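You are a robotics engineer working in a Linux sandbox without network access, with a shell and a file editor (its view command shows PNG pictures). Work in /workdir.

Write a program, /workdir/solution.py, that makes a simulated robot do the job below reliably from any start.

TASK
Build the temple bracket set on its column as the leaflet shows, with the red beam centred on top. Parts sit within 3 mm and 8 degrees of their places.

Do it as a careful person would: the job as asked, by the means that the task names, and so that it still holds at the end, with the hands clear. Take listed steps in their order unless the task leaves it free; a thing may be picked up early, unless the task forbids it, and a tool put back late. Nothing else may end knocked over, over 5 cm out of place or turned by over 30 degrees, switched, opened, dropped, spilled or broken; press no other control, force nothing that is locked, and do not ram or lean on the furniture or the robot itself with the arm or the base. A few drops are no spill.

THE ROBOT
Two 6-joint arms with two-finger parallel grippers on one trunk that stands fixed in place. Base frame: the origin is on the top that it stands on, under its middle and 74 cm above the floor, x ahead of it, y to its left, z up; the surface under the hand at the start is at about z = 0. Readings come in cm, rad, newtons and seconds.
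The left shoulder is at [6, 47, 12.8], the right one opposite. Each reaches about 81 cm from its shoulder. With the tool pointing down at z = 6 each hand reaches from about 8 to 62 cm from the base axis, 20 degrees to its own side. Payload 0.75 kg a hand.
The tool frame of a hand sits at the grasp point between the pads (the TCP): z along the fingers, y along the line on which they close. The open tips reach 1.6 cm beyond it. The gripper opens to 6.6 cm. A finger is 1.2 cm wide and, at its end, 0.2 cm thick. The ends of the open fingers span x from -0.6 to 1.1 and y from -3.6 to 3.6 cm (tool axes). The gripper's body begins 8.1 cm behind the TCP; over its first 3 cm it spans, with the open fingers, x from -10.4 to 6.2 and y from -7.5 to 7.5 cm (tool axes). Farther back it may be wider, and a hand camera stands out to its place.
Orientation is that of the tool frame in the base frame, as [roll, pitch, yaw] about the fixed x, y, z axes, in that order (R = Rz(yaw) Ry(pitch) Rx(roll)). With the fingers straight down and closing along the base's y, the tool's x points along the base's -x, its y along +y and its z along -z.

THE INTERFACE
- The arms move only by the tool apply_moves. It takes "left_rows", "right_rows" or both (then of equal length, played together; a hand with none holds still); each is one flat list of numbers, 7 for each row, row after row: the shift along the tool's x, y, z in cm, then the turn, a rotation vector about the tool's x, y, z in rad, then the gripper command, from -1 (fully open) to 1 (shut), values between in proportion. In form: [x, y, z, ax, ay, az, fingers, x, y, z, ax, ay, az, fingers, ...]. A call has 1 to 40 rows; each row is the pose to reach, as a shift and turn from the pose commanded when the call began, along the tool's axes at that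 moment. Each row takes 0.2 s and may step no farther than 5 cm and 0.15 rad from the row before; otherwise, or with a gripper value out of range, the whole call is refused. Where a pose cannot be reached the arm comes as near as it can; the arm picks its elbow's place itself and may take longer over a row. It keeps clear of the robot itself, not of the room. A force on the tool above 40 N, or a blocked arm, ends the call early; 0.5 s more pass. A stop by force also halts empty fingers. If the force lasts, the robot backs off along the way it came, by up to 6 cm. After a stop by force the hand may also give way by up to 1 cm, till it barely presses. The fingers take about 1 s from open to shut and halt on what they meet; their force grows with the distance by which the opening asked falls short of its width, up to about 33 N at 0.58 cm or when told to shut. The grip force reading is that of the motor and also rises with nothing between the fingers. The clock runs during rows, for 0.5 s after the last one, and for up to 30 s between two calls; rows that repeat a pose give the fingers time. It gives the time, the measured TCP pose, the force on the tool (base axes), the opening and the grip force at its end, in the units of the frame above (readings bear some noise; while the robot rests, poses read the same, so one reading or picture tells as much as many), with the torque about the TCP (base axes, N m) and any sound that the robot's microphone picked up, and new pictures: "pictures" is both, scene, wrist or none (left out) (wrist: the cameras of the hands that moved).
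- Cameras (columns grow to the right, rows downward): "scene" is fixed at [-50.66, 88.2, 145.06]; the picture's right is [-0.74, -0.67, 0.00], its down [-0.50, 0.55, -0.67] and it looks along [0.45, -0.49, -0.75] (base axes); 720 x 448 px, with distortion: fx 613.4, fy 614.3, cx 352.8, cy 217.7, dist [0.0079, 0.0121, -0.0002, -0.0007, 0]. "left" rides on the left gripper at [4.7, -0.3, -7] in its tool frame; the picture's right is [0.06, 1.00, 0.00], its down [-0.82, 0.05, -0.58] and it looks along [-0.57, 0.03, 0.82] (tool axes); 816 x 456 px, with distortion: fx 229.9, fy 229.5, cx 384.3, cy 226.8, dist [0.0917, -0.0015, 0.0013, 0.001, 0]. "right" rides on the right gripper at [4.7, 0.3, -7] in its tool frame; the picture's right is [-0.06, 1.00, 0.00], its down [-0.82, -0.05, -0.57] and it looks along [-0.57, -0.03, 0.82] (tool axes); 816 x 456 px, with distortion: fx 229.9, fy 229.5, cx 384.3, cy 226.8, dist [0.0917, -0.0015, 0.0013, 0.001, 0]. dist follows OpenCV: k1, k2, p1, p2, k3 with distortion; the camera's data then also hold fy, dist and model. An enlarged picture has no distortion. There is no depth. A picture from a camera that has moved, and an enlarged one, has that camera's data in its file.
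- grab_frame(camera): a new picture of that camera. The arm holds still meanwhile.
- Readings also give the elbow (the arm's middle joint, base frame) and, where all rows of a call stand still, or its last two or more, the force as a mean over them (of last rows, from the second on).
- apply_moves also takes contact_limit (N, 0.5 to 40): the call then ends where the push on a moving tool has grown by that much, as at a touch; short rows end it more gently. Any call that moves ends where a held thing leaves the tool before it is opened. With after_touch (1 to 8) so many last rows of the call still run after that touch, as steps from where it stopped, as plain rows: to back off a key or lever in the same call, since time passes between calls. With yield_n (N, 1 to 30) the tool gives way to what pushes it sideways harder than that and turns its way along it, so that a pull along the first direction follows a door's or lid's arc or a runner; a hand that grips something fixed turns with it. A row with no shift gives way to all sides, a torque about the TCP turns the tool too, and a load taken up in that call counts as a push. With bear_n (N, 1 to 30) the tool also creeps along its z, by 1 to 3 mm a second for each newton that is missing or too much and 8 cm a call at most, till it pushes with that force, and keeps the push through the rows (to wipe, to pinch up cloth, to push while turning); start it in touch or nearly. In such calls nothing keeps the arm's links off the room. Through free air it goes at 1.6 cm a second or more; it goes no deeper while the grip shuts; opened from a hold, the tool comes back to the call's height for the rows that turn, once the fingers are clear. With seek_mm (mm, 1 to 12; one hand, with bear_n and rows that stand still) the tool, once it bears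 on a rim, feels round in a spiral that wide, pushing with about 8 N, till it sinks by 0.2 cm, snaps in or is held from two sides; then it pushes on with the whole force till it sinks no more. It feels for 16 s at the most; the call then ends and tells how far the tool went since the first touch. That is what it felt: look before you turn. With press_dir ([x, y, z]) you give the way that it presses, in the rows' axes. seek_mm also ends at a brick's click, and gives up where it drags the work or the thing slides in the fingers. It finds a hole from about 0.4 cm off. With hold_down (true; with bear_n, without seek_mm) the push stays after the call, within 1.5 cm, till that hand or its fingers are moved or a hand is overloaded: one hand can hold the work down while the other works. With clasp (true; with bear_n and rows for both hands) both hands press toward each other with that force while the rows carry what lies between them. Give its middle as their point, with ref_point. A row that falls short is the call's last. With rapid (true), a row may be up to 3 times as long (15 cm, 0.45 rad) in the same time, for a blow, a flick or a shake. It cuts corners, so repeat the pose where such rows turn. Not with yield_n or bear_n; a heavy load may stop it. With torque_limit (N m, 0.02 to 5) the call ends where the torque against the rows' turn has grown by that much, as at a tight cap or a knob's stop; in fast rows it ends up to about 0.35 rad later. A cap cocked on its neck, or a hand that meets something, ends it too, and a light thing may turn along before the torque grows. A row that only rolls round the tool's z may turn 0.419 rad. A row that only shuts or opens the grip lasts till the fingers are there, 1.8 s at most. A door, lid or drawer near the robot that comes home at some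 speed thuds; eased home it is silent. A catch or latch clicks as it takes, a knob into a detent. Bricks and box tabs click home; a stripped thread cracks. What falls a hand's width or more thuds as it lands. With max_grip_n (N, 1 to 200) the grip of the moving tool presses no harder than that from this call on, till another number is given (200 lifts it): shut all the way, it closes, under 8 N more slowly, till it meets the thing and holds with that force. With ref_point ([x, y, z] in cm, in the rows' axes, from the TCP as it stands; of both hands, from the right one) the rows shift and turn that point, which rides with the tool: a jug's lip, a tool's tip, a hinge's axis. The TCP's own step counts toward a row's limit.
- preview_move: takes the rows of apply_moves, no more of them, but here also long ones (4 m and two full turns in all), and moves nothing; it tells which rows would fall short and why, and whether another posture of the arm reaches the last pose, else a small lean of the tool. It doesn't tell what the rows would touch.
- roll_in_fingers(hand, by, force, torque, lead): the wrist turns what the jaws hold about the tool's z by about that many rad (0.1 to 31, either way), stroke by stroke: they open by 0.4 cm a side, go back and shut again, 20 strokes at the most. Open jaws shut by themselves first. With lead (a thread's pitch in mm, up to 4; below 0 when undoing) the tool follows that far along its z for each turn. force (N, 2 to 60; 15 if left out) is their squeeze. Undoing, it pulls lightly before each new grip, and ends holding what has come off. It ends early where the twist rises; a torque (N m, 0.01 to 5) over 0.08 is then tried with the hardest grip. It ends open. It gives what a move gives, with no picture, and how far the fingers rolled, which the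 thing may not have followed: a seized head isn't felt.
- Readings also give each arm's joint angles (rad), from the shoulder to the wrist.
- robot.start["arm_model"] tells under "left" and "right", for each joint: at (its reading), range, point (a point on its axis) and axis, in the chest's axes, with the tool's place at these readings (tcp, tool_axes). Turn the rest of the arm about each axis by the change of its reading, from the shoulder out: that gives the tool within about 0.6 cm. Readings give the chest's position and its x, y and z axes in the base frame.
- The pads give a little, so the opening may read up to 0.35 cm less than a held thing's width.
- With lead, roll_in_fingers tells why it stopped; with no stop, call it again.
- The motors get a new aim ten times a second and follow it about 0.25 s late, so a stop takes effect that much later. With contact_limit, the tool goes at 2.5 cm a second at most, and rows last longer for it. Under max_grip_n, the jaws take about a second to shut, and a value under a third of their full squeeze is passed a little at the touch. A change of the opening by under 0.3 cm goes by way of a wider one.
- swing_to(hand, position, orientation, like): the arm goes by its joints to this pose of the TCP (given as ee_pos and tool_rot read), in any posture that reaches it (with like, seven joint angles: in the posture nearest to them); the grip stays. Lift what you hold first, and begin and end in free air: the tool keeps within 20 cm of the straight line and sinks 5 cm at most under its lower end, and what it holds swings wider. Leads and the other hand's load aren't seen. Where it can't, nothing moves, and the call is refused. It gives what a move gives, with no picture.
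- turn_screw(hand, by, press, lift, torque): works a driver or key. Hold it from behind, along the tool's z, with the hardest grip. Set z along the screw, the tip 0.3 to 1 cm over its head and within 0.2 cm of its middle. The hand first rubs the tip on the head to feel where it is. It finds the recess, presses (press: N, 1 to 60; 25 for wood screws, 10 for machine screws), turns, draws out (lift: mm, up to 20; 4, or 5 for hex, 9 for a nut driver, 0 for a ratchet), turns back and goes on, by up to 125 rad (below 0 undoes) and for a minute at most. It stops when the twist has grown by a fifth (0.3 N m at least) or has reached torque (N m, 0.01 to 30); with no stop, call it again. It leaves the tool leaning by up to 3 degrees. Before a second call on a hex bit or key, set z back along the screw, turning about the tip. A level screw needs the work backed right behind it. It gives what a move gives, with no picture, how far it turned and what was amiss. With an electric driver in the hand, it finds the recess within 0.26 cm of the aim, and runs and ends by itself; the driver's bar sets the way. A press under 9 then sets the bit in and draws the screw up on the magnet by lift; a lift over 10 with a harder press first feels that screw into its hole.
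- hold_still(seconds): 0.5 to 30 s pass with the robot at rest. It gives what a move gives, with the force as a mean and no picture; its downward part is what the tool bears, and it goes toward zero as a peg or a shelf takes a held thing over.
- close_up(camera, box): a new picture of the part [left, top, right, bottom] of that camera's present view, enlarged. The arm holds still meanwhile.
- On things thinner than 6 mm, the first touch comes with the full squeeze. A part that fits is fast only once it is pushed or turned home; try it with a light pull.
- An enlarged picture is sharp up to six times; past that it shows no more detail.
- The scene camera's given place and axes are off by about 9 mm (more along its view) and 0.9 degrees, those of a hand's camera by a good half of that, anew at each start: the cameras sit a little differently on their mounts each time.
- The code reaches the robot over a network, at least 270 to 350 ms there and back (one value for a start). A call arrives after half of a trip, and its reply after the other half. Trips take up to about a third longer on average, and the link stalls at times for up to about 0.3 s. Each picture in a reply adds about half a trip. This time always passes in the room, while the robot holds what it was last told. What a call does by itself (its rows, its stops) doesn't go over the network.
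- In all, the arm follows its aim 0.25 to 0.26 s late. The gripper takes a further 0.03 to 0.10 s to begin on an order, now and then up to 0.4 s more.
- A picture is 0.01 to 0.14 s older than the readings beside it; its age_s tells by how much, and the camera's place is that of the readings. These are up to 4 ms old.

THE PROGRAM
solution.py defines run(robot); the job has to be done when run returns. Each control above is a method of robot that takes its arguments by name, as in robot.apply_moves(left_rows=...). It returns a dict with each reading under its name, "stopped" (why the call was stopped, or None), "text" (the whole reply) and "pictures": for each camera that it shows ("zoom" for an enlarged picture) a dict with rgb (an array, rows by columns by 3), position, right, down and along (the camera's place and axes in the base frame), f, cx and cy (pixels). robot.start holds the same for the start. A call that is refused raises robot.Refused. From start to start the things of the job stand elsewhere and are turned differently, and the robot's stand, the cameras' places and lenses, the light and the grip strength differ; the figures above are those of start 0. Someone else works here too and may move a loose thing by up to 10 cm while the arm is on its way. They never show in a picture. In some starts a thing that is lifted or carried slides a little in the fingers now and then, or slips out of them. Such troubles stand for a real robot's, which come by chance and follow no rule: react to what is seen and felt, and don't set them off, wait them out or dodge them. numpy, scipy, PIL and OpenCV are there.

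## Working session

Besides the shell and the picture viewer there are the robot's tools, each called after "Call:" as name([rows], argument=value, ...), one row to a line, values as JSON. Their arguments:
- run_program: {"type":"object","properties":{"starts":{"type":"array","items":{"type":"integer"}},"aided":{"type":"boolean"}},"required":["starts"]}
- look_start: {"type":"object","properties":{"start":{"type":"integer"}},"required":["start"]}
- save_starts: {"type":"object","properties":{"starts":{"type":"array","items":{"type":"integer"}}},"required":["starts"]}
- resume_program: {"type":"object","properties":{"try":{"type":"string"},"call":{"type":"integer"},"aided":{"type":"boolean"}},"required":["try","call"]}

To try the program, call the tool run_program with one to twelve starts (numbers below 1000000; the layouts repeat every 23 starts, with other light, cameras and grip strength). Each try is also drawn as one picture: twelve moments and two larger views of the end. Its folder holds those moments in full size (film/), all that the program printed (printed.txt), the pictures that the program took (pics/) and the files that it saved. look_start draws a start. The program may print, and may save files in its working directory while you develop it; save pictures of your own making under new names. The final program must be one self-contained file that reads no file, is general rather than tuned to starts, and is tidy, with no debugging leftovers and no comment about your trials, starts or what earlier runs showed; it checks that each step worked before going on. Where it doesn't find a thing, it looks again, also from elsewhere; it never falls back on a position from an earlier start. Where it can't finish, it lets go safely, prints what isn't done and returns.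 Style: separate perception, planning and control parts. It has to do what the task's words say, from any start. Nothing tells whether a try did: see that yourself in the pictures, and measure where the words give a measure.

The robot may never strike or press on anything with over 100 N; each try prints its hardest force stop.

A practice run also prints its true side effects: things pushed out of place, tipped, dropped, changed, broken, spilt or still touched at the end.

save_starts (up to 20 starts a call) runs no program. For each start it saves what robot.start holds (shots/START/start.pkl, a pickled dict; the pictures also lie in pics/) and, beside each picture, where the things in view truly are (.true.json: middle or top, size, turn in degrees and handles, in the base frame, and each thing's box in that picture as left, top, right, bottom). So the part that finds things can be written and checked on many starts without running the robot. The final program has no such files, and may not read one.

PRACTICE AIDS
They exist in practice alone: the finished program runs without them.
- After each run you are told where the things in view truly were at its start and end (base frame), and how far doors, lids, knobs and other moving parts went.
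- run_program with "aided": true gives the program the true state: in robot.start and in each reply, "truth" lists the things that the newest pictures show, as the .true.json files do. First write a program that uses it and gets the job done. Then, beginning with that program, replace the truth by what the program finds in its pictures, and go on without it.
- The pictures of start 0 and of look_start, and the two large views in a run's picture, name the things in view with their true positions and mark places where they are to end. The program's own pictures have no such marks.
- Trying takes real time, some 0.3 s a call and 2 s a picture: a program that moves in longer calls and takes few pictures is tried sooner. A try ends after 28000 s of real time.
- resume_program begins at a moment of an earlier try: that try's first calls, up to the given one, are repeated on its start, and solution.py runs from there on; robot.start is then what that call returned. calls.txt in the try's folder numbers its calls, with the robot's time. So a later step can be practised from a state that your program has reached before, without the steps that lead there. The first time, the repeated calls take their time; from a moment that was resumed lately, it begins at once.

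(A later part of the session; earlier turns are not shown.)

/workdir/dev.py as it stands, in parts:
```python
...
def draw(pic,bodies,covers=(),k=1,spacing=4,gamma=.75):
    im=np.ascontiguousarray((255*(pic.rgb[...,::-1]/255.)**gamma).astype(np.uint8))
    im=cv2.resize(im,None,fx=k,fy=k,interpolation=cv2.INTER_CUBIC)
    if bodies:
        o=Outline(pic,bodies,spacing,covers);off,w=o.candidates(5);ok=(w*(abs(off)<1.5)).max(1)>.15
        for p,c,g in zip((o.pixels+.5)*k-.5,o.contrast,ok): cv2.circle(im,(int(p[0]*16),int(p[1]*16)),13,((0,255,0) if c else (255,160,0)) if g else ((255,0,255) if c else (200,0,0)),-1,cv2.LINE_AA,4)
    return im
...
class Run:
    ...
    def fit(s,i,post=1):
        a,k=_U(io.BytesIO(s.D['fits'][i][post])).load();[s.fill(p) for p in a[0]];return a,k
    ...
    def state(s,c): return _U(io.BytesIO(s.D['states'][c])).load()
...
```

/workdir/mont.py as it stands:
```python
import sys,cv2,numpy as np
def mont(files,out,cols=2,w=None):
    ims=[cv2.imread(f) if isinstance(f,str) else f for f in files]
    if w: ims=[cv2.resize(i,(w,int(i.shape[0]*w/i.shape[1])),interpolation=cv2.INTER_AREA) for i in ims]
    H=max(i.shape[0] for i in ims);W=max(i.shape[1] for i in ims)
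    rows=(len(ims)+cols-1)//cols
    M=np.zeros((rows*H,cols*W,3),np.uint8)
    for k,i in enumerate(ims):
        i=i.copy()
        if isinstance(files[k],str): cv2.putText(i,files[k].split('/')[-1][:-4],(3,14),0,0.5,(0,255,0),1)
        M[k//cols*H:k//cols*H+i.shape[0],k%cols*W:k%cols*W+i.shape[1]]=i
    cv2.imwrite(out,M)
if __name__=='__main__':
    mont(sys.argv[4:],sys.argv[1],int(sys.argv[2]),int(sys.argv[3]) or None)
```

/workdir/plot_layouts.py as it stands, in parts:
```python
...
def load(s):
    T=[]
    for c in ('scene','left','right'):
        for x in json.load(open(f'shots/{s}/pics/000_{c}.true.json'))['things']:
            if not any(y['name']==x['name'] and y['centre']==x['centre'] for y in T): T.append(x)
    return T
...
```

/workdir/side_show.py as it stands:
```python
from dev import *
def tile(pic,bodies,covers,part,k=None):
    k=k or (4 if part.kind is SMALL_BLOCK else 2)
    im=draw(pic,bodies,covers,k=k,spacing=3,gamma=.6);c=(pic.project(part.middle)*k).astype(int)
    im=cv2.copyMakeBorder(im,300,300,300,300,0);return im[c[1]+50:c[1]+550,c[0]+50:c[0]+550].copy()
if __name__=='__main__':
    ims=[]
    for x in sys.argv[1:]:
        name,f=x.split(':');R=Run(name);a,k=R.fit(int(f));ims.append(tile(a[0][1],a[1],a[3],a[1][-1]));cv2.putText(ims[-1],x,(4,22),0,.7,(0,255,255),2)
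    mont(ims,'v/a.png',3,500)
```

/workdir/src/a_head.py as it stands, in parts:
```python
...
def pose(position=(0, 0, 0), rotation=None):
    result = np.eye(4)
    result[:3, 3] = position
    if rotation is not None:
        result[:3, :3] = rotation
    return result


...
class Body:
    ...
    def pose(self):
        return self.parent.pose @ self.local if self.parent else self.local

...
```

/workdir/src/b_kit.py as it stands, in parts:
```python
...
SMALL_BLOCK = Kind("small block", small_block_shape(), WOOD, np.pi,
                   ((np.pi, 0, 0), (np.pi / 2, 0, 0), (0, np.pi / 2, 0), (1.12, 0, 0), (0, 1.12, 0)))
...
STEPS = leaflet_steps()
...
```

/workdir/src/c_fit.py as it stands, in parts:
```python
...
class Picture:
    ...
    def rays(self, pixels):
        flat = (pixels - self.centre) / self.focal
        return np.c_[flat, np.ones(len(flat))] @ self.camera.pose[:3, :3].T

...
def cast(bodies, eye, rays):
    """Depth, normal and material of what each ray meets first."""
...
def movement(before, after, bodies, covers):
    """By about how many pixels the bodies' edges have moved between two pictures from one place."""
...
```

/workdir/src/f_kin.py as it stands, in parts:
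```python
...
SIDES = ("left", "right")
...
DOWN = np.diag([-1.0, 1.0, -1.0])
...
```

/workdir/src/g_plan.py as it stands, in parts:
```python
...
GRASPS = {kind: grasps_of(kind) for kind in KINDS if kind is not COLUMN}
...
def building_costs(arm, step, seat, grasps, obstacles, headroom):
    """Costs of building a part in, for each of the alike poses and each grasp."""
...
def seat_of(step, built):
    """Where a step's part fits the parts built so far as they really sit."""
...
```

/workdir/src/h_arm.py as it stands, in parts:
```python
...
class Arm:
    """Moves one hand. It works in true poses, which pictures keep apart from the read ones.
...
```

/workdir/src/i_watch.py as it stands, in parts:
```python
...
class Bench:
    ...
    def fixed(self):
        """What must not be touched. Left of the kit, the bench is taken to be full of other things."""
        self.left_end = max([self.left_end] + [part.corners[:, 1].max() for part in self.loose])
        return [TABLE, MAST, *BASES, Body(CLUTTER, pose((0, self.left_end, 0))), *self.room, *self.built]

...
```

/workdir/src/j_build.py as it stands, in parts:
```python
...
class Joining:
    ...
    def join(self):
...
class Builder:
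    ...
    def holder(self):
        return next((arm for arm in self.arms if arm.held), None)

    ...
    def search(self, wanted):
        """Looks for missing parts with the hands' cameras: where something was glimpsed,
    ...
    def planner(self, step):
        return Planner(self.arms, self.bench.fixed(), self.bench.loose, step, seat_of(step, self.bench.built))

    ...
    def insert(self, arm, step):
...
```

View /workdir/v/a.png

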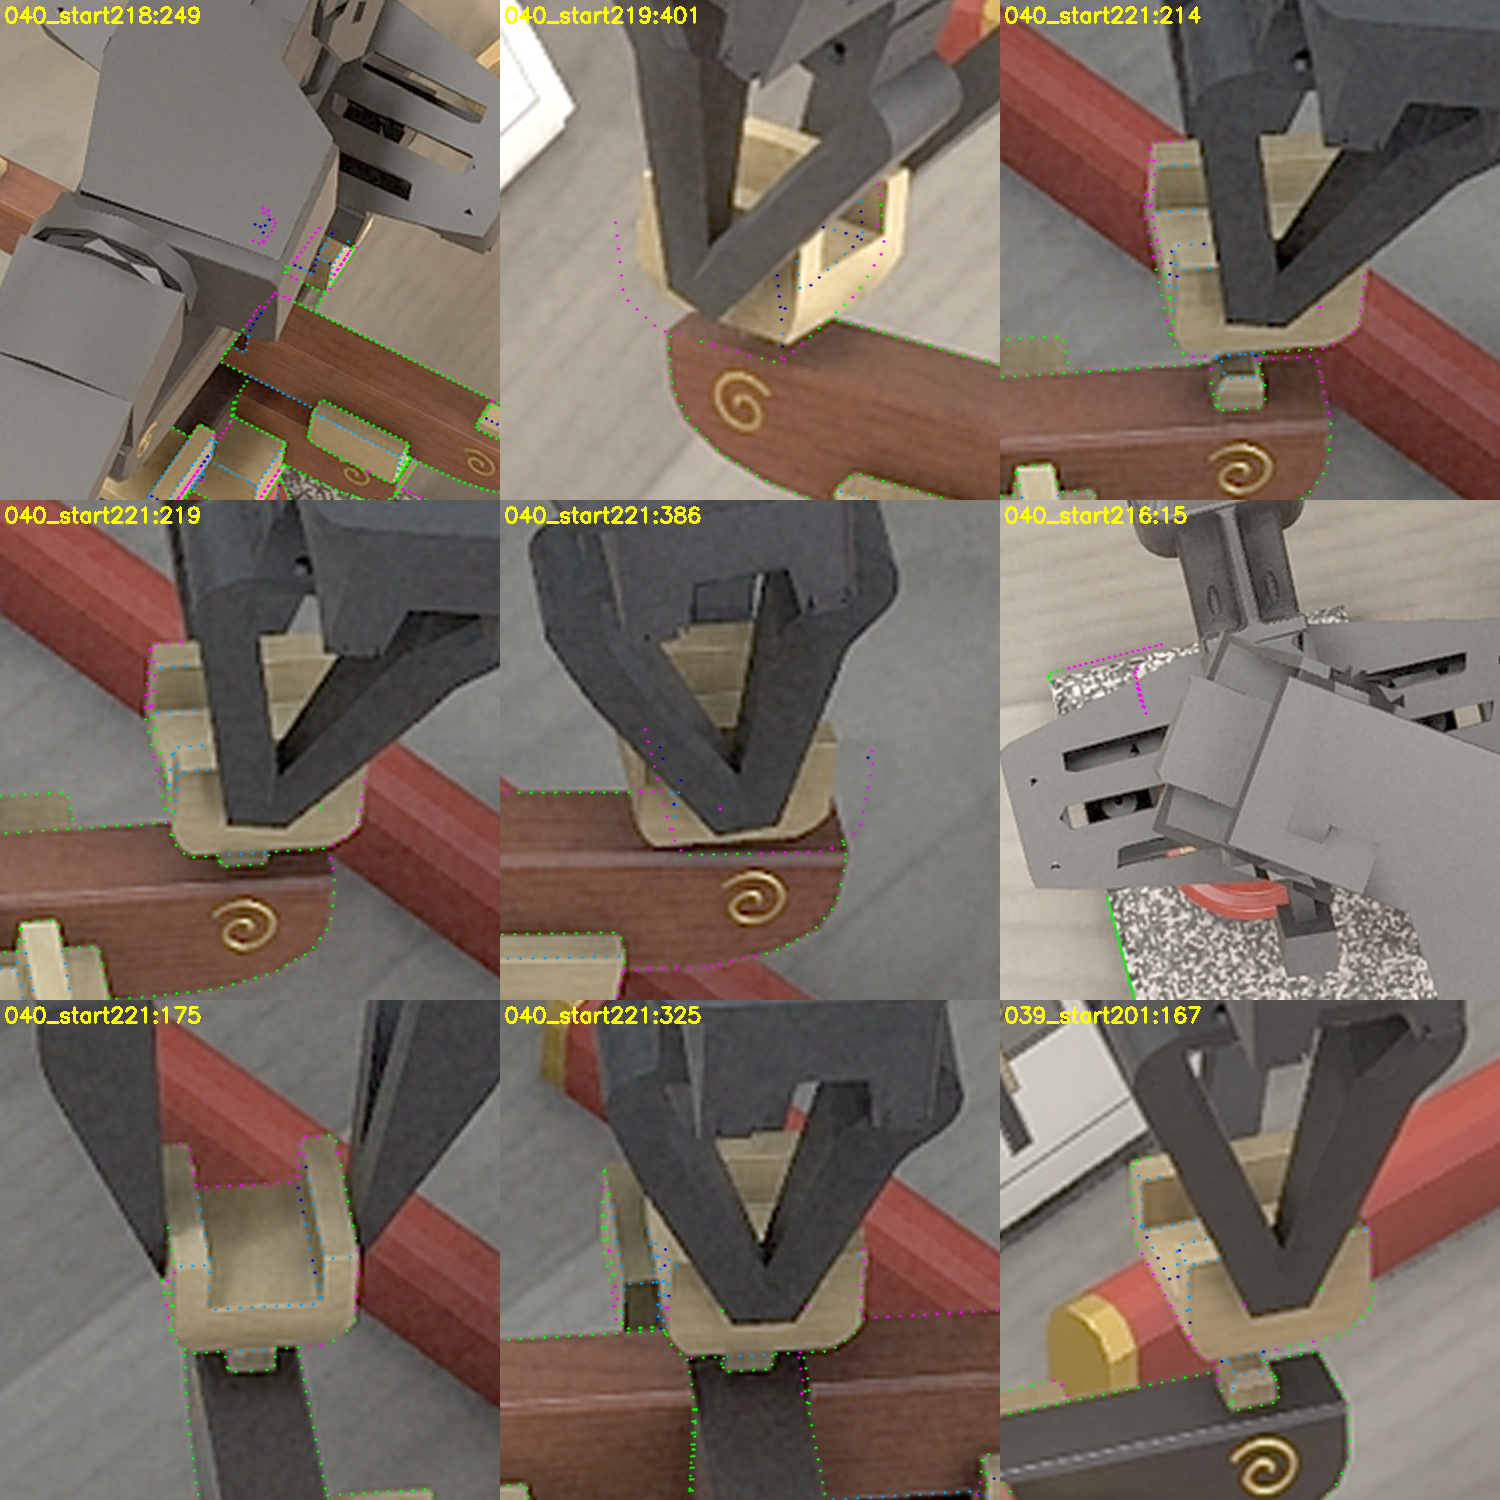

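```bash
cd /workdir && grep -n -A32 'fit369 ' runs/040_start219/log.txt | cut -c1-210 | sed 's/ sb [0-9]*:[0-9.]*\( .*sb \)/\1/g' | cut -d' ' -f3- | awk '{$1=$1};1' | head -60; grep -A16 'fit397 ' runs/040_start219/log.txt | cut -c8-210; echo; grep -A16 'fit379 ' runs/040_start221/log.txt | cut -c8-210
```

```text
c604 fit369 p 227 sb 100:0.99 0.0s
c604 sight True tool [0.09 0.04 -0.08|-0.2 0.2 0.4] err [-0.71 0.11 -0.17|2.1 -0.3 -0.5]
c609 opening 3.23
c609 INSERT 12 right
c611 fit370 p 228 c 25:0.66 lb 31:0.65 sba 8:1.00 sb 8:0.88 sb 4:0.25 lra 51:0.93 lba 4:1.00 sb 16:0.94 sb 135:0.75 0.2s
c612 fit371 p 229 c 31:0.89 lb 31:0.94 sra 35:1.00 sba 9:1.00 sb 28:0.93 sb 31:0.97 sb 30:0.90 lra 93:0.94 lba 61:0.96 sb 46:0.98 sb 47:0.96 sb 27:0.32 0.1s
c612 fit372 p 228 229 c 58:0.80 lb 66:0.84 sra 35:0.97 sba 17:1.00 sb 37:0.92 sb 32:0.97 sb 34:0.84 lra 146:0.94 lba 65:0.93 sb 61:0.97 sb 47:0.94 sb 122:0.63 0.2s
c612 fit373 p 228 229 c 54:0.82 lb 63:0.86 sra 35:0.97 sba 17:1.00 sb 37:0.92 sb 32:0.95 sb 31:0.91 lra 146:0.95 lba 67:0.92 sb 61:0.97 sb 49:0.92 sb 151:0.81 1.7s
c612 fit374 p 228 229 c 55:0.81 lb 61:0.87 sra 35:0.97 sba 17:1.00 sb 37:0.92 sb 32:0.97 sb 31:0.88 lra 145:0.96 lba 66:0.93 sb 61:0.97 sb 47:0.94 sb 153:0.84 0.2s
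c612 off [-0.20 -0.41 3.61|-13.8 1.0 0.7] err [0.01 -0.21 -0.41|0.2 1.4 1.6] slip [-0.00 0.00 0.00|-0.1 0.1 -0.1]
c614 fit375 p 230 c 6:1.00 lb 18:0.94 sra 4:1.00 sba 17:1.00 sb 46:0.67 lra 35:0.98 lba 1:1.00 sb 100:0.26 0.2s
c615 fit376 p 231 c 38:0.94 lb 33:0.92 sra 33:0.94 sba 10:1.00 sb 28:0.88 sb 31:0.97 sb 30:0.90 lra 85:0.97 lba 60:0.55 sb 45:0.93 sb 47:0.96 sb 25:0.28 0.1s
c615 fit377 p 230 231 c 43:0.92 lb 54:0.92 sra 38:0.95 sba 26:0.90 sb 40:0.83 sb 32:0.95 sb 72:0.83 lra 127:0.90 lba 63:0.91 sb 45:0.98 sb 48:0.92 sb 123:0.29 0.4s
c615 fit378 p 230 231 c 40:0.87 lb 53:0.89 sra 40:0.92 sba 27:0.91 sb 39:0.83 sb 32:0.95 sb 56:0.85 lra 128:0.93 lba 63:0.90 sb 45:1.00 sb 49:0.92 sb 128:0.58 1.4s
c615 fit379 p 230 231 c 42:0.89 lb 53:0.93 sra 39:0.95 sba 28:0.91 sb 40:0.83 sb 32:0.95 sb 57:0.84 lra 130:0.93 lba 62:0.91 sb 45:0.98 sb 48:0.92 sb 129:0.60 0.2s
c615 off [-0.13 -0.17 1.84|5.4 -1.4 -0.4] err [0.02 -0.27 -0.41|0.3 1.4 1.6] slip [0.00 -0.00 -0.01|0.1 -0.1 0.0]
c615 LINEUP 0.60 (0, 0)
c620 fit380 p 232 c 7:0.86 lb 24:0.88 sra 7:0.00 sba 19:0.79 sb 29:0.74 lra 23:0.96 sb 102:0.74 0.2s
c620 fit381 p 232 c 9:0.79 lb 25:0.84 sra 8:0.00 sba 12:1.00 sb 30:0.97 lra 31:0.90 sb 102:0.73 0.4s
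c620 fit382 p 232 c 9:0.79 lb 24:0.84 sra 10:0.80 sba 19:0.79 sb 20:0.95 lra 33:0.97 sb 103:0.70 0.0s
c621 fit383 p 233 c 36:0.89 lb 25:0.86 sra 36:0.92 sba 11:1.00 sb 28:0.93 sb 31:0.68 sb 30:0.87 lra 88:0.89 lba 57:1.00 sb 46:0.98 sb 47:0.63 sb 22:0.51 0.1s
c621 fit384 p 232 233 c 46:0.87 lb 57:0.88 sra 44:0.77 sba 29:0.83 sb 35:0.79 sb 32:0.95 sb 50:0.77 lra 114:0.90 lba 62:0.96 sb 45:0.98 sb 48:0.92 sb 123:0.79 0.2s
c621 fit385 p 232 233 c 46:0.80 lb 57:0.90 sra 43:0.73 sba 30:0.84 sb 35:0.79 sb 32:0.95 sb 50:0.83 lra 118:0.89 lba 65:0.96 sb 45:0.98 sb 49:0.92 sb 124:0.82 1.6s
c621 fit386 p 232 233 c 46:0.87 lb 57:0.88 sra 44:0.72 sba 29:0.83 sb 35:0.79 sb 32:0.95 sb 51:0.81 lra 112:0.91 lba 62:0.96 sb 45:0.98 sb 47:0.92 sb 123:0.75 0.1s
c621 off [0.16 -0.14 1.03|1.8 0.0 -0.7] err [0.10 -0.32 -0.33|0.3 1.5 1.4] slip [-0.01 -0.02 0.00|0.4 -0.2 0.2]
c626 fit387 p 234 c 6:1.00 lb 26:0.81 sra 9:0.33 sba 18:0.63 sb 17:1.00 lra 47:0.95 sb 102:0.74 0.2s
c627 fit388 p 235 c 39:0.86 lb 25:0.90 sra 36:0.95 sba 12:1.00 sb 28:0.93 sb 30:0.80 sb 30:0.90 lra 83:0.90 lba 61:0.98 sb 46:1.00 sb 47:0.92 sb 23:0.67 0.1s
c627 fit389 p 234 235 c 44:0.87 lb 59:0.88 sra 45:0.81 sba 31:0.85 sb 35:0.83 sb 32:0.97 sb 47:0.87 lra 132:0.90 lba 67:0.97 sb 46:1.00 sb 47:0.92 sb 126:0.78 0.1s
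c627 fit390 p 234 235 c 44:0.83 lb 58:0.88 sra 45:0.81 sba 29:0.84 sb 35:0.83 sb 32:0.95 sb 48:0.89 lra 129:0.91 lba 67:0.97 sb 46:1.00 sb 47:0.92 sb 169:0.83 1.6s
c627 fit391 p 234 235 c 45:0.88 lb 59:0.88 sra 45:0.73 sba 30:0.85 sb 35:0.83 sb 32:0.97 sb 47:0.87 lra 131:0.90 lba 67:0.97 sb 46:1.00 sb 48:0.92 sb 125:0.80 0.2s
c627 off [-0.10 -0.06 0.83|1.0 0.5 0.4] err [0.10 -0.28 -0.32|0.3 1.5 1.5] slip [0.01 -0.02 -0.01|0.5 -0.0 0.1]
c632 fit392 p 236 c 11:0.82 lb 25:0.88 sra 10:0.60 sba 19:0.85 sb 17:0.94 lra 40:0.92 sb 101:0.81 0.1s
c633 fit393 p 237 c 37:0.89 lb 33:0.92 sra 35:0.94 sba 11:1.00 sb 28:0.93 sb 32:0.95 sb 29:0.90 lra 82:0.93 lba 57:1.00 sb 46:0.98 sb 47:0.94 sb 22:0.72 0.1s
c637  fit397 p 238 c 13:0.92 lb 31:0.94 sba 12:1.00 sb 2:0.50 sb 22:1.00 lra 31:1.00 sb 98:0.73 0.0s
c638  fit398 p 239 c 23:0.56 lb 24:0.51 sra 35:0.57 sba 3:0.00 sb 11:0.32 sb 24:0.54 sb 31:0.27 sb 28:0.27 lra 76:0.11 lba 53:0.96 sb 45:0.89 sb 49:0.10 sb 25:0.20 0.3s
c638  fit399 p 239 lb 1:0.00 sra 7:0.17 sba 2:1.00 sb 9:0.89 sb 17:0.80 sb 13:0.64 lra 78:0.90 lba 37:0.96 sb 47:0.98 sb 46:0.96 sb 23:0.44 0.7s
c638  fit400 p 239 lb 1:0.00 sra 12:0.25 sba 1:1.00 sb 9:1.00 sb 21:0.75 sb 17:0.69 lra 79:0.92 lba 37:0.98 sb 47:0.98 sb 46:0.92 sb 23:0.44 0.1s
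c638  fit401 p 238 239 c 13:0.92 lb 30:0.84 sra 7:1.00 sba 14:1.00 sb 17:1.00 sb 2:0.50 sb 24:0.96 sb 38:0.89 lra 106:0.97 lba 37:0.98 sb 47:0.96 sb 47:0.92 sb 121:0.55 0.1s
c638  fit402 p 238 239 c 14:0.93 lb 31:0.91 sra 7:1.00 sba 13:1.00 sb 17:1.00 sb 2:0.50 sb 23:0.95 sb 38:0.86 lra 105:0.94 lba 37:0.98 sb 47:0.96 sb 47:0.92 sb 165:0.58 1.3s
c638  fit403 p 238 239 c 13:0.92 lb 31:0.88 sra 7:1.00 sba 14:1.00 sb 17:1.00 sb 2:0.50 sb 25:0.92 sb 40:0.89 lra 106:0.97 lba 38:0.98 sb 47:0.96 sb 47:0.92 sb 121:0.61 0.1s
c638    off [0.37 -0.04 0.24|-0.8 -0.0 0.5] err [0.01 -0.28 -0.30|0.3 1.4 1.6] slip [-0.01 -0.01 -0.00|0.1 -0.2 0.2]
c640  fit404 p 240 c 9:0.89 lb 27:0.82 sra 6:0.33 sba 14:0.77 sb 5:0.81 sb 24:1.00 lra 39:0.92 sb 98:0.75 0.2s
c641  fit405 p 241 lb 1:0.00 sra 10:0.38 sba 6:0.16 sb 13:0.78 sb 24:0.17 sb 20:0.55 lra 83:0.47 lba 38:0.39 sb 45:0.25 sb 47:0.04 sb 19:0.55 0.2s
c641  fit406 p 241 c 31:0.81 lb 30:0.94 sra 34:0.94 sba 10:1.00 sb 14:0.67 sb 29:0.89 sb 31:0.94 sb 29:0.83 lra 81:0.93 lba 55:0.97 sb 46:0.72 sb 49:0.94 sb 21:0.78 0.1s
c641  fit407 p 241 c 30:0.84 lb 27:0.91 sra 36:0.94 sba 10:1.00 sb 14:0.60 sb 29:0.88 sb 30:0.94 sb 29:0.86 lra 81:0.96 lba 53:0.97 sb 46:0.75 sb 49:0.94 sb 22:0.74 0.1s
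c641  fit408 p 240 241 c 38:0.91 lb 55:0.90 sra 44:0.80 sba 24:0.96 sb 18:1.00 sb 32:0.82 sb 33:0.91 sb 53:0.94 lra 125:0.88 lba 58:1.00 sb 45:0.93 sb 49:0.92 sb 119:0.78 0.1s
c641  fit409 p 240 241 c 38:0.91 lb 55:0.90 sra 44:0.82 sba 24:0.96 sb 18:1.00 sb 33:0.88 sb 33:0.91 sb 54:0.94 lra 125:0.87 lba 58:1.00 sb 45:0.93 sb 49:0.92 sb 119:0.81 1.6s
c641  fit410 p 240 241 c 39:0.91 lb 53:0.91 sra 44:0.82 sba 24:0.96 sb 18:1.00 sb 33:0.88 sb 32:0.95 sb 53:0.94 lra 126:0.88 lba 59:0.99 sb 45:0.96 sb 49:0.92 sb 118:0.82 0.2s
c641    off [0.52 -0.24 0.88|-0.2 0.1 -0.5] err [0.08 -0.29 -0.31|0.2 1.7 1.4] slip [-0.01 -0.00 -0.01|0.1 -0.3 0.1]
c641 DIP 0.60 False

c682  fit379 p 245 246 c 186:0.77 lb 70:0.94 sra 40:0.92 sba 18:1.00 sb 29:0.82 sb 30:0.75 sb 36:0.92 sb 43:0.75 lra 150:0.80 lba 70:0.96 sb 36:0.70 sb 59:0.95 sb 116:0.87 0.2s
c682    off [-0.03 -0.00 1.07|0.1 -0.6 -0.1] err [1.09 -1.96 0.19|6.4 3.4 0.9] slip [0.01 0.00 -0.02|-0.1 -0.1 -0.1]
c685  fit380 p 247 c 11:0.33 lb 29:0.82 sba 6:1.00 sb 10:0.57 sb 3:1.00 lra 58:0.76 lba 1:0.00 sb 98:0.82 0.2s
c685  fit381 p 247 c 12:0.45 lb 28:0.85 sba 6:1.00 sb 9:0.66 lra 58:0.80 lba 2:0.50 sb 98:0.82 0.6s
c685  fit382 p 247 c 12:0.45 lb 29:0.82 sba 6:1.00 sb 10:0.57 sb 5:1.00 lra 61:0.63 lba 1:0.00 sb 97:0.82 0.1s
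c686  fit383 p 248 c 177:0.72 lb 44:0.82 sra 40:0.59 sba 11:0.91 sb 20:0.30 sb 31:0.58 sb 35:0.38 sb 35:0.31 lra 76:0.07 lba 63:0.56 sb 38:0.26 sb 58:0.22 sb 19:0.32 0.3s
c686  fit384 p 248 c 160:0.46 lb 44:0.68 sra 43:0.53 sba 13:0.77 sb 21:0.50 sb 31:0.43 sb 36:0.66 sb 30:0.59 lra 77:0.71 lba 62:0.70 sb 42:0.58 sb 57:0.56 sb 20:0.20 1.1s
c686  fit385 p 248 c 159:0.49 lb 44:0.62 sra 43:0.41 sba 12:0.83 sb 21:0.50 sb 31:0.41 sb 36:0.61 sb 31:0.49 lra 77:0.78 lba 61:0.68 sb 40:0.51 sb 58:0.61 sb 20:0.00 0.1s
c686  fit386 p 247 248 c 169:0.56 lb 73:0.88 sra 44:0.95 sba 18:1.00 sb 30:0.45 sb 26:0.72 sb 35:0.77 sb 31:0.79 lra 142:0.70 lba 64:0.92 sb 44:0.63 sb 56:0.81 sb 117:0.59 0.5s
c686  fit387 p 247 248 c 169:0.53 lb 71:0.86 sra 44:0.93 sba 19:0.95 sb 30:0.50 sb 28:0.59 sb 35:0.72 sb 33:0.79 lra 138:0.73 lba 70:0.90 sb 45:0.60 sb 55:0.80 sb 118:0.60 2.1s
c686  fit388 p 247 248 c 170:0.55 lb 74:0.83 sra 44:0.95 sba 18:0.94 sb 30:0.50 sb 26:0.72 sb 35:0.77 sb 30:0.78 lra 138:0.74 lba 63:0.86 sb 44:0.65 sb 55:0.85 sb 116:0.60 0.2s
c686    off [0.09 0.02 0.35|0.1 0.4 -0.1] err [1.11 -1.94 0.16|6.7 3.1 1.0] slip [0.01 0.01 -0.02|-0.3 0.0 -0.1]
c689  fit389 p 249 c 12:0.31 lb 26:0.81 sba 10:0.90 sb 12:0.84 lra 59:0.90 lba 3:1.00 sb 96:0.86 0.1s
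c690  fit390 p 250 c 157:0.68 lb 41:0.53 sra 45:0.47 sba 12:0.49 sb 21:0.06 sb 32:0.58 sb 34:0.33 sb 31:0.44 lra 82:0.38 lba 62:0.46 sb 50:0.22 sb 57:0.34 sb 21:0.34 0.3s
c690  fit391 p 250 c 179:0.90 lb 43:0.93 sra 42:0.93 sba 11:0.91 sb 20:0.93 sb 31:0.84 sb 36:0.95 sb 35:0.76 lra 84:0.79 lba 59:0.97 sb 38:0.69 sb 58:0.70 sb 22:0.87 1.2s
c690  fit392 p 250 c 178:0.91 lb 43:0.93 sra 41:0.92 sba 10:1.00 sb 20:0.93 sb 31:0.84 sb 36:0.92 sb 35:0.76 lra 84:0.77 lba 60:0.97 sb 38:0.69 sb 58:0.69 sb 21:0.91 0.1s
c690  fit393 p 249 250 c 190:0.73 lb 70:0.92 sra 41:0.95 sba 20:0.94 sb 27:0.84 sb 31:0.82 sb 36:0.92 sb 35:0.74 lra 148:0.84 lba 65:0.99 sb 38:0.69 sb 58:1.00 sb 118:0.90 0.2s
```

```bash
cd /workdir && export OMP_NUM_THREADS=1 OPENBLAS_NUM_THREADS=1; cat > /tmp/t.py <<'E'
import sys;sys.path.insert(0,'/workdir')
from side_show import *
R=Run('040_start212');ims=[]
for f in (126,131,140):
    a,k=R.fit(f);ims.append(tile(a[0][1],a[1],[],a[1][-1]))
for f in (126,131,140):
    a,k=R.fit(f);p=a[0][0];im=draw(p,a[1],a[3],k=2,spacing=4,gamma=.6);ims.append(im[-500:,520:1020].copy())
mont(ims,'v/a.png',3,500)
print(sorted(R.D['states'])[-20:])
B=R.state(192);P=B.planner(STEPS[5])
for arm in B.arms:
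    c=building_costs(arm,STEPS[5],seat_of(STEPS[5],B.bench.built),GRASPS[SMALL_BLOCK],B.bench.fixed(),2)
    print(arm.side);print(c[:,:44].reshape(2,4,11)[0].round(0))
print(seat_of(STEPS[5],B.bench.built)[:3,3])
B=R.state(388);arm=B.holder();P=B.planner(STEPS[5]);print(arm.held.local.round(2),arm.opening)
hanging = DOWN @ arm.held.local[:3, :3];print(hanging.round(2))
E
python3 /tmp/t.py; grep 'off \[' runs/040_start212/log.txt | sed -n '24,34p' | cut -c8-
```

```text
[0, 12, 27, 56, 73, 102, 118, 157, 172, 192, 209, 384, 388, 389, 390, 391, 392, 393, 394, 395]
left
[[126. 124. 123. 121. 119. 117. 114. 112. 109. 107. 105.]
 [105. 107. 110. 112. 115. 117. 119. 121. 123. 125. 126.]
 [104. 106. 109. 111. 114. 117. 119. 121. 123. 125. 127.]
 [126. 125. 123. 121. 119. 116. 114. 111. 109. 106. 104.]]
right
[[105. 104. 120. 114.   0.   0.   0.   0.   0.   0.   1.]
 [112.   1.   0.   0.   0.   0.   0. 114. 120. 104. 105.]
 [110. 108. 106. 104. 112.   2.   3.   4.   5.   5.   5.]
 [  5.   6.   5.   4.   3.   2. 115. 104. 106. 108. 110.]]
[ 40.22 -11.33  12.38]
[[-0.94 -0.1   0.34 -0.28]
 [-0.03  0.98  0.19  0.19]
 [-0.35  0.17 -0.92  2.06]
 [ 0.    0.    0.    1.  ]] 3.0
[[ 0.94  0.1  -0.34]
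 [-0.03  0.98  0.19]
 [ 0.35 -0.17  0.92]]
c175    off [0.09 0.21 3.38|-0.6 -0.2 -0.3] err [0.05 0.24 -0.50|-3.1 -1.6 2.2] slip [-0.02 -0.03 -0.03|0.9 -0.1 0.1]
c178    off [-0.01 0.01 1.72|-0.3 0.5 0.3] err [-0.02 0.21 -0.45|-3.1 -1.6 2.4] slip [-0.01 -0.03 -0.04|1.0 -0.0 0.1]
c184    off [-0.02 0.04 0.92|-0.2 0.9 -0.1] err [-0.03 0.23 -0.44|-3.0 -1.6 2.5] slip [-0.00 -0.03 -0.04|0.9 0.3 0.3]
c187    off [-0.01 0.04 0.02|0.7 0.3 -0.3] err [0.00 0.22 -0.64|-3.1 -1.4 2.6] slip [0.00 -0.03 -0.05|0.9 0.4 0.2]
c192    off [-0.05 0.07 -0.00|0.8 0.1 0.3] err [0.13 0.27 -0.28|-3.2 -1.6 1.7]
c212    off [-0.66 0.09 5.13|2.5 -1.3 -1.1] err [0.62 0.30 0.90|-3.9 -0.6 1.8] slip [-0.01 0.05 -0.13|-1.1 -0.0 -0.6]
c215    off [0.08 0.02 1.99|0.2 -0.1 -0.2] err [0.58 0.30 1.15|-4.0 -0.5 1.5] slip [-0.01 0.06 -0.13|-1.2 0.1 -0.7]
c221    off [0.05 0.11 1.12|-0.4 -0.4 -0.3] err [0.51 0.40 1.07|-4.2 -0.7 2.0] slip [-0.02 0.06 -0.14|-1.2 -0.2 -0.6]
c227    off [-0.20 0.02 1.04|0.1 -0.7 0.9] err [0.54 0.25 1.19|-4.1 -0.4 1.6] slip [-0.01 0.06 -0.14|-1.1 0.0 -0.7]
c233    off [-0.02 0.11 0.87|-1.3 -1.1 -1.4] err [0.61 0.22 1.07|-4.1 -0.5 1.4] slip [-0.01 0.06 -0.14|-1.2 0.2 -0.7]
c239    off [0.19 -0.10 0.89|-0.8 -1.5 0.7] err [0.56 0.32 1.11|-4.0 -0.5 1.5] slip [-0.01 0.05 -0.14|-1.1 -0.1 -0.7]
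```

View /workdir/v/a.png

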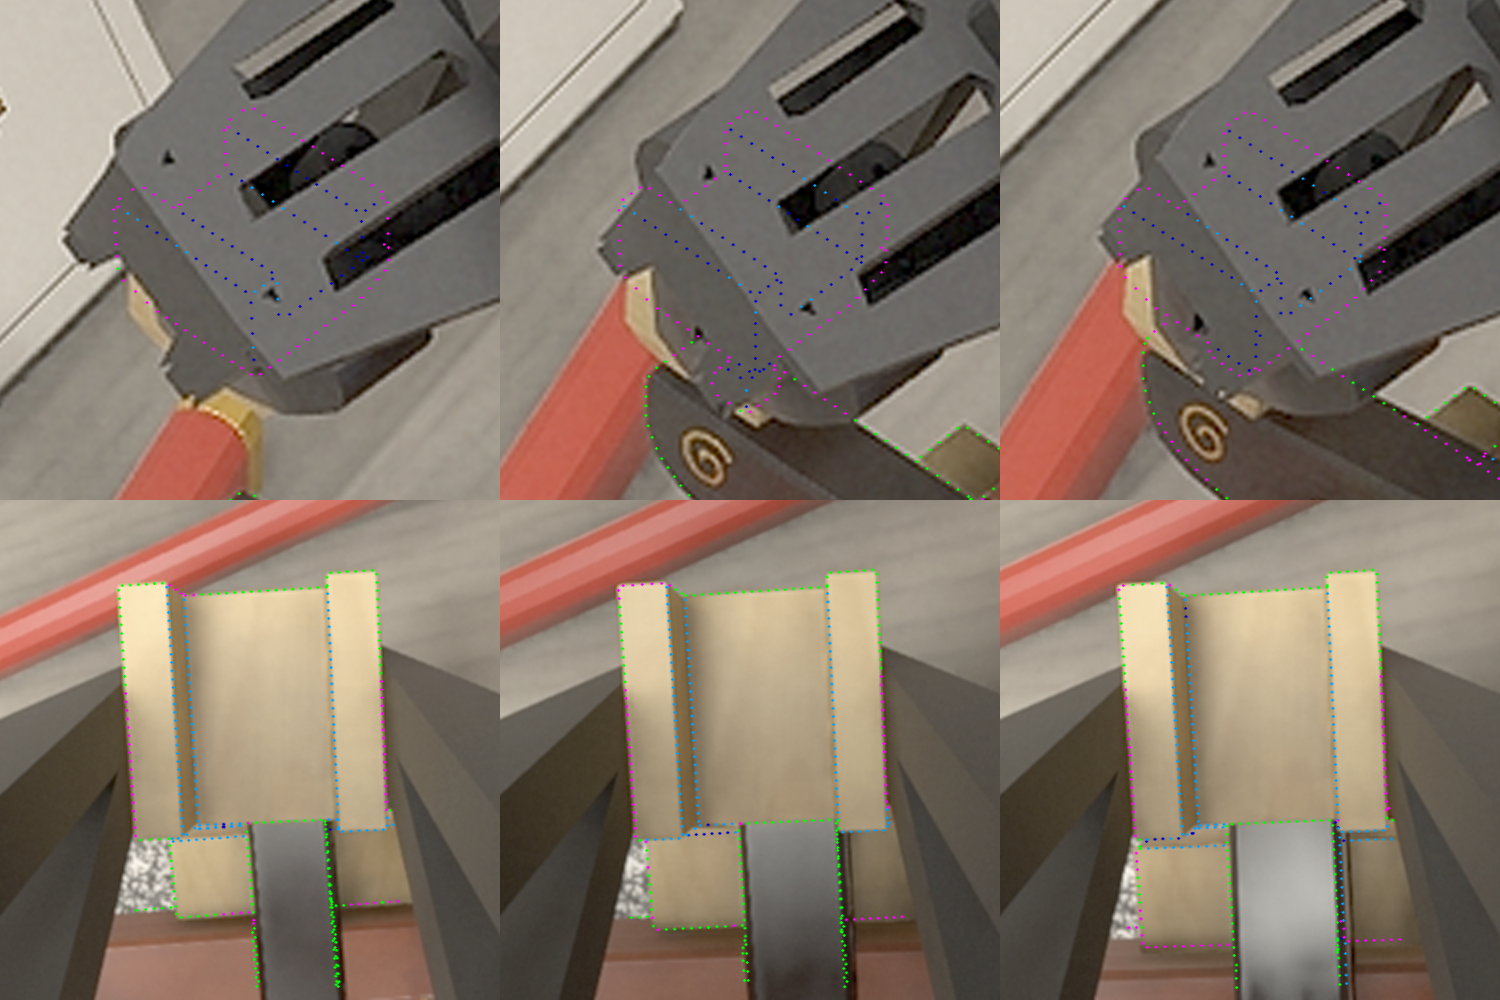

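```bash
cd /workdir && grep -A22 'INSPECT 4' runs/040_start212/log.txt | cut -c8-170
```

```text
c192 INSPECT 4 True [-0.06 0.06 0.01|0.0 -0.0 0.7]
c194 TAKE right sb [19.9 -8.  -0. ] tilt 0 cost 6.9 lean 30 roll 0 at [0.  0.  1.6] spot None
c196  find9 p 77 sb 1.00 (20.1 -8.2 91 t0); sb 0.99 (13.3 -11.6 30 t0)
c196  fit119 p 77 sb 68:0.99 sb 76:1.00 0.0s
c199  fit120 p 78 sb 79:0.99 0.0s
c199    sight True tool [1.26 -0.08 -2.70|0.5 0.3 -0.2] err [0.22 0.41 0.15|-2.1 -1.8 1.5]
c204  fit121 p 79 sb 100:0.98 0.0s
c204    sight True tool [0.03 0.02 -0.07|0.8 0.4 -0.4] err [0.24 0.49 0.17|-2.1 -2.0 1.9]
c209   opening 3.0
c209 INSERT 5 right
c211  fit122 p 80 lb 35:0.72 sra 26:0.89 sba 35:0.97 sb 86:0.65 0.1s
c212  fit123 p 81 c 134:0.92 lb 57:0.94 sra 93:0.92 sba 77:0.91 sb 41:0.93 sb 0:0.00 0.0s
c212  fit124 p 80 81 c 136:0.92 lb 95:0.87 sra 117:0.95 sba 108:0.92 sb 41:0.88 sb 86:0.65 0.1s
c212  fit125 p 80 81 c 136:0.92 lb 95:0.85 sra 118:0.94 sba 109:0.92 sb 41:0.88 sb 85:0.65 0.8s
c212  fit126 p 80 81 c 135:0.92 lb 93:0.86 sra 118:0.94 sba 108:0.92 sb 41:0.90 sb 86:0.65 0.1s
c212    off [-0.66 0.09 5.13|2.5 -1.3 -1.1] err [0.62 0.30 0.90|-3.9 -0.6 1.8] slip [-0.01 0.05 -0.13|-1.1 -0.0 -0.6]
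c214  fit127 p 82 lb 35:0.70 sra 11:0.91 sba 32:1.00 sb 88:0.64 0.1s
c215  fit128 p 83 c 134:0.92 lb 57:0.98 sra 80:0.91 sba 59:0.81 sb 41:0.85 sb 0:0.00 0.0s
c215  fit129 p 82 83 c 136:0.90 lb 92:0.88 sra 88:0.93 sba 96:0.84 sb 41:0.83 sb 88:0.64 0.1s
c215  fit130 p 82 83 c 135:0.92 lb 91:0.89 sra 89:0.91 sba 94:0.83 sb 41:0.83 sb 86:0.64 0.7s
c215  fit131 p 82 83 c 134:0.93 lb 91:0.88 sra 89:0.93 sba 94:0.83 sb 41:0.83 sb 87:0.63 0.1s
c215    off [0.08 0.02 1.99|0.2 -0.1 -0.2] err [0.58 0.30 1.15|-4.0 -0.5 1.5] slip [-0.01 0.06 -0.13|-1.2 0.1 -0.7]
c215 LINEUP 0.60 (0, 0)
```

```bash
cd /workdir && export OMP_NUM_THREADS=1 OPENBLAS_NUM_THREADS=1; cat > t_hover.py <<'E'
from dev import *
import re
for d in sorted(sum((glob.glob(f'runs/{p}*') for p in sys.argv[1:]),[])):
    R=Run(os.path.basename(d));L=open(d+'/log.txt').read().split('\n');step=None;out=[];seq=[];k0=None
    for i,l in enumerate(L):
        if 'INSERT' in l: step=l.split()[3];seq=[]
        m=re.search(r' fit(\d+) p \d+ \d+ ',l)
        if m: last=int(m[1])
        if '  off [' in l and 'slip' in l: seq.append((last,float(re.search(r'off \[\S+ \S+ (\S+)\|',l)[1])))
        if 'LINEUP' in l: k0=len(seq)-1;level=float(l.split()[3])
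        if 'DIP' in l and k0 is not None:
            S=seq[k0:-1 if 'True' in l else -2];k0=None
            F=[R.fit(f)[0] for f,h in S]
            mv=[movement(a[0][1],b[0][1],b[1][2:-1],b[3]+b[1][-1:]) if len(b[1])>3 else 0 for a,b in zip(F,F[1:])]
            print(os.path.basename(d),step,'max %.2f'%max(mv),'True' in l,'level',level,' '.join('#%d@%.2f:%.2f'%(*s,m) for s,m in zip(S[1:],mv)))
E
(python3 t_hover.py 039 037 > o1.txt &  python3 t_hover.py 040 038 > o2.txt; wait); cat o1.txt o2.txt | wc -l; cat o1.txt o2.txt | sort -k4 -g -r | head -24 | cut -c1-190
```

```text
511
037_start149 3 max 3.00 False level 0.58 #115@0.90:1.21 #120@0.86:1.96 #127@0.91:1.97 #136@0.93:1.79 #145@0.73:3.00 #154@0.85:2.48 #163@1.01:2.02
040_start212 5 max 2.60 False level 0.6 #140@1.12:2.60 #149@1.04:1.55 #158@0.87:1.49 #165@0.89:1.21 #174@0.95:0.96 #183@1.09:1.02 #190@0.76:1.83
040_start212 5 max 2.36 False level 0.6 #290@1.00:1.72 #299@0.95:0.56 #308@1.01:0.24 #317@0.75:1.71 #324@0.97:2.36 #333@1.09:0.80
040_start212 5 max 1.65 False level 0.6 #217@0.89:1.65 #224@0.87:1.53 #233@0.91:0.82 #240@0.98:0.84 #247@0.90:0.88 #256@1.05:0.88 #265@1.00:0.54
040_start222 9 max 1.19 True level 0.63 #391@0.77:1.19 #394@0.99:0.54
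039_start201 3 max 0.87 True level 2.5 #128@2.77:0.87 #133@2.76:0.21
038_start147 11 max 0.83 False level 0.6 #349@0.70:0.63 #352@0.75:0.46 #355@0.81:0.83
039_start211 11 max 0.82 True level 0.6 #303@0.69:0.82 #306@0.68:0.26 #309@1.11:0.10 #312@0.90:0.09
037_start149 3 max 0.67 True level 2.5 #84@3.15:0.67
040_start216 8 max 0.64 True level 1.0 #233@1.27:0.19 #236@1.12:0.14 #239@1.44:0.64
040_start220 8 max 0.41 True level 1.0 #191@1.76:0.19 #194@1.43:0.41
038_start147 4 max 0.38 True level 0.6 #153@0.82:0.12 #156@1.14:0.08 #159@0.98:0.38 #162@1.03:0.05
037_start21 6 max 0.37 True level 0.6 #166@0.85:0.37
040_start216 11 max 0.36 True level 0.6 #344@0.90:0.08 #347@0.87:0.36 #350@0.81:0.14 #355@1.47:0.08
040_start213 4 max 0.36 True level 0.6 #119@0.91:0.36
038_start76 3 max 0.35 True level 2.5 #100@2.95:0.35
040_start217 9 max 0.33 True level 2.5 #240@2.88:0.33 #243@2.75:0.15
038_start70 8 max 0.32 True level 1.0 #209@1.29:0.32 #212@1.14:0.07 #215@1.61:0.27 #218@1.24:0.20
040_start215 7 max 0.31 True level 0.6 #162@1.03:0.31 #165@0.90:0.06
040_start213 8 max 0.31 True level 1.0 #222@1.29:0.31
039_start202 8 max 0.30 True level 1.0 #206@1.31:0.30
040_start219 12 max 0.29 True level 0.6 #440@0.80:0.29 #443@0.85:0.07 #448@0.76:0.11 #451@0.87:0.11
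039_start200 8 max 0.29 True level 1.0 #194@1.15:0.29 #197@1.19:0.16
040_start217 3 max 0.28 True level 2.5 #78@3.06:0.28 #81@2.84:0.19
```

```bash
cd /workdir && export OMP_NUM_THREADS=1 OPENBLAS_NUM_THREADS=1; cat > /tmp/t.py <<'E'
import sys;sys.path.insert(0,'/workdir')
from dev import *
ims=[]
S=pickle.load(open('shots/0/start.pkl','rb'))
class Rb: start=S
for side in SIDES:
    arm=Arm(Rb,side);p=arm.full_view;d=S['pictures'][side]
    K=np.array([[d['f'],0,d['cx']],[0,d['f'],d['cy']],[0,0,1]]);im=cv2.undistort(np.ascontiguousarray(d['rgb'][...,::-1]),K,np.array(d['dist']))
    im=(255*(im/255.)**.55).astype(np.uint8)
    px=np.stack(np.meshgrid(np.arange(816),np.arange(456)),-1).reshape(-1,2)
    m=cast(arm.fingers,p.camera.pose[:3,3],p.rays(px))[2].reshape(456,816).astype(np.uint8)
    im[cv2.morphologyEx(m,cv2.MORPH_GRADIENT,np.ones((2,2),np.uint8))>0]=(0,255,0);ims.append(im)
mont(ims,'v/a.png',2,816)
E
python3 /tmp/t.py
```

```text
(no output)
```

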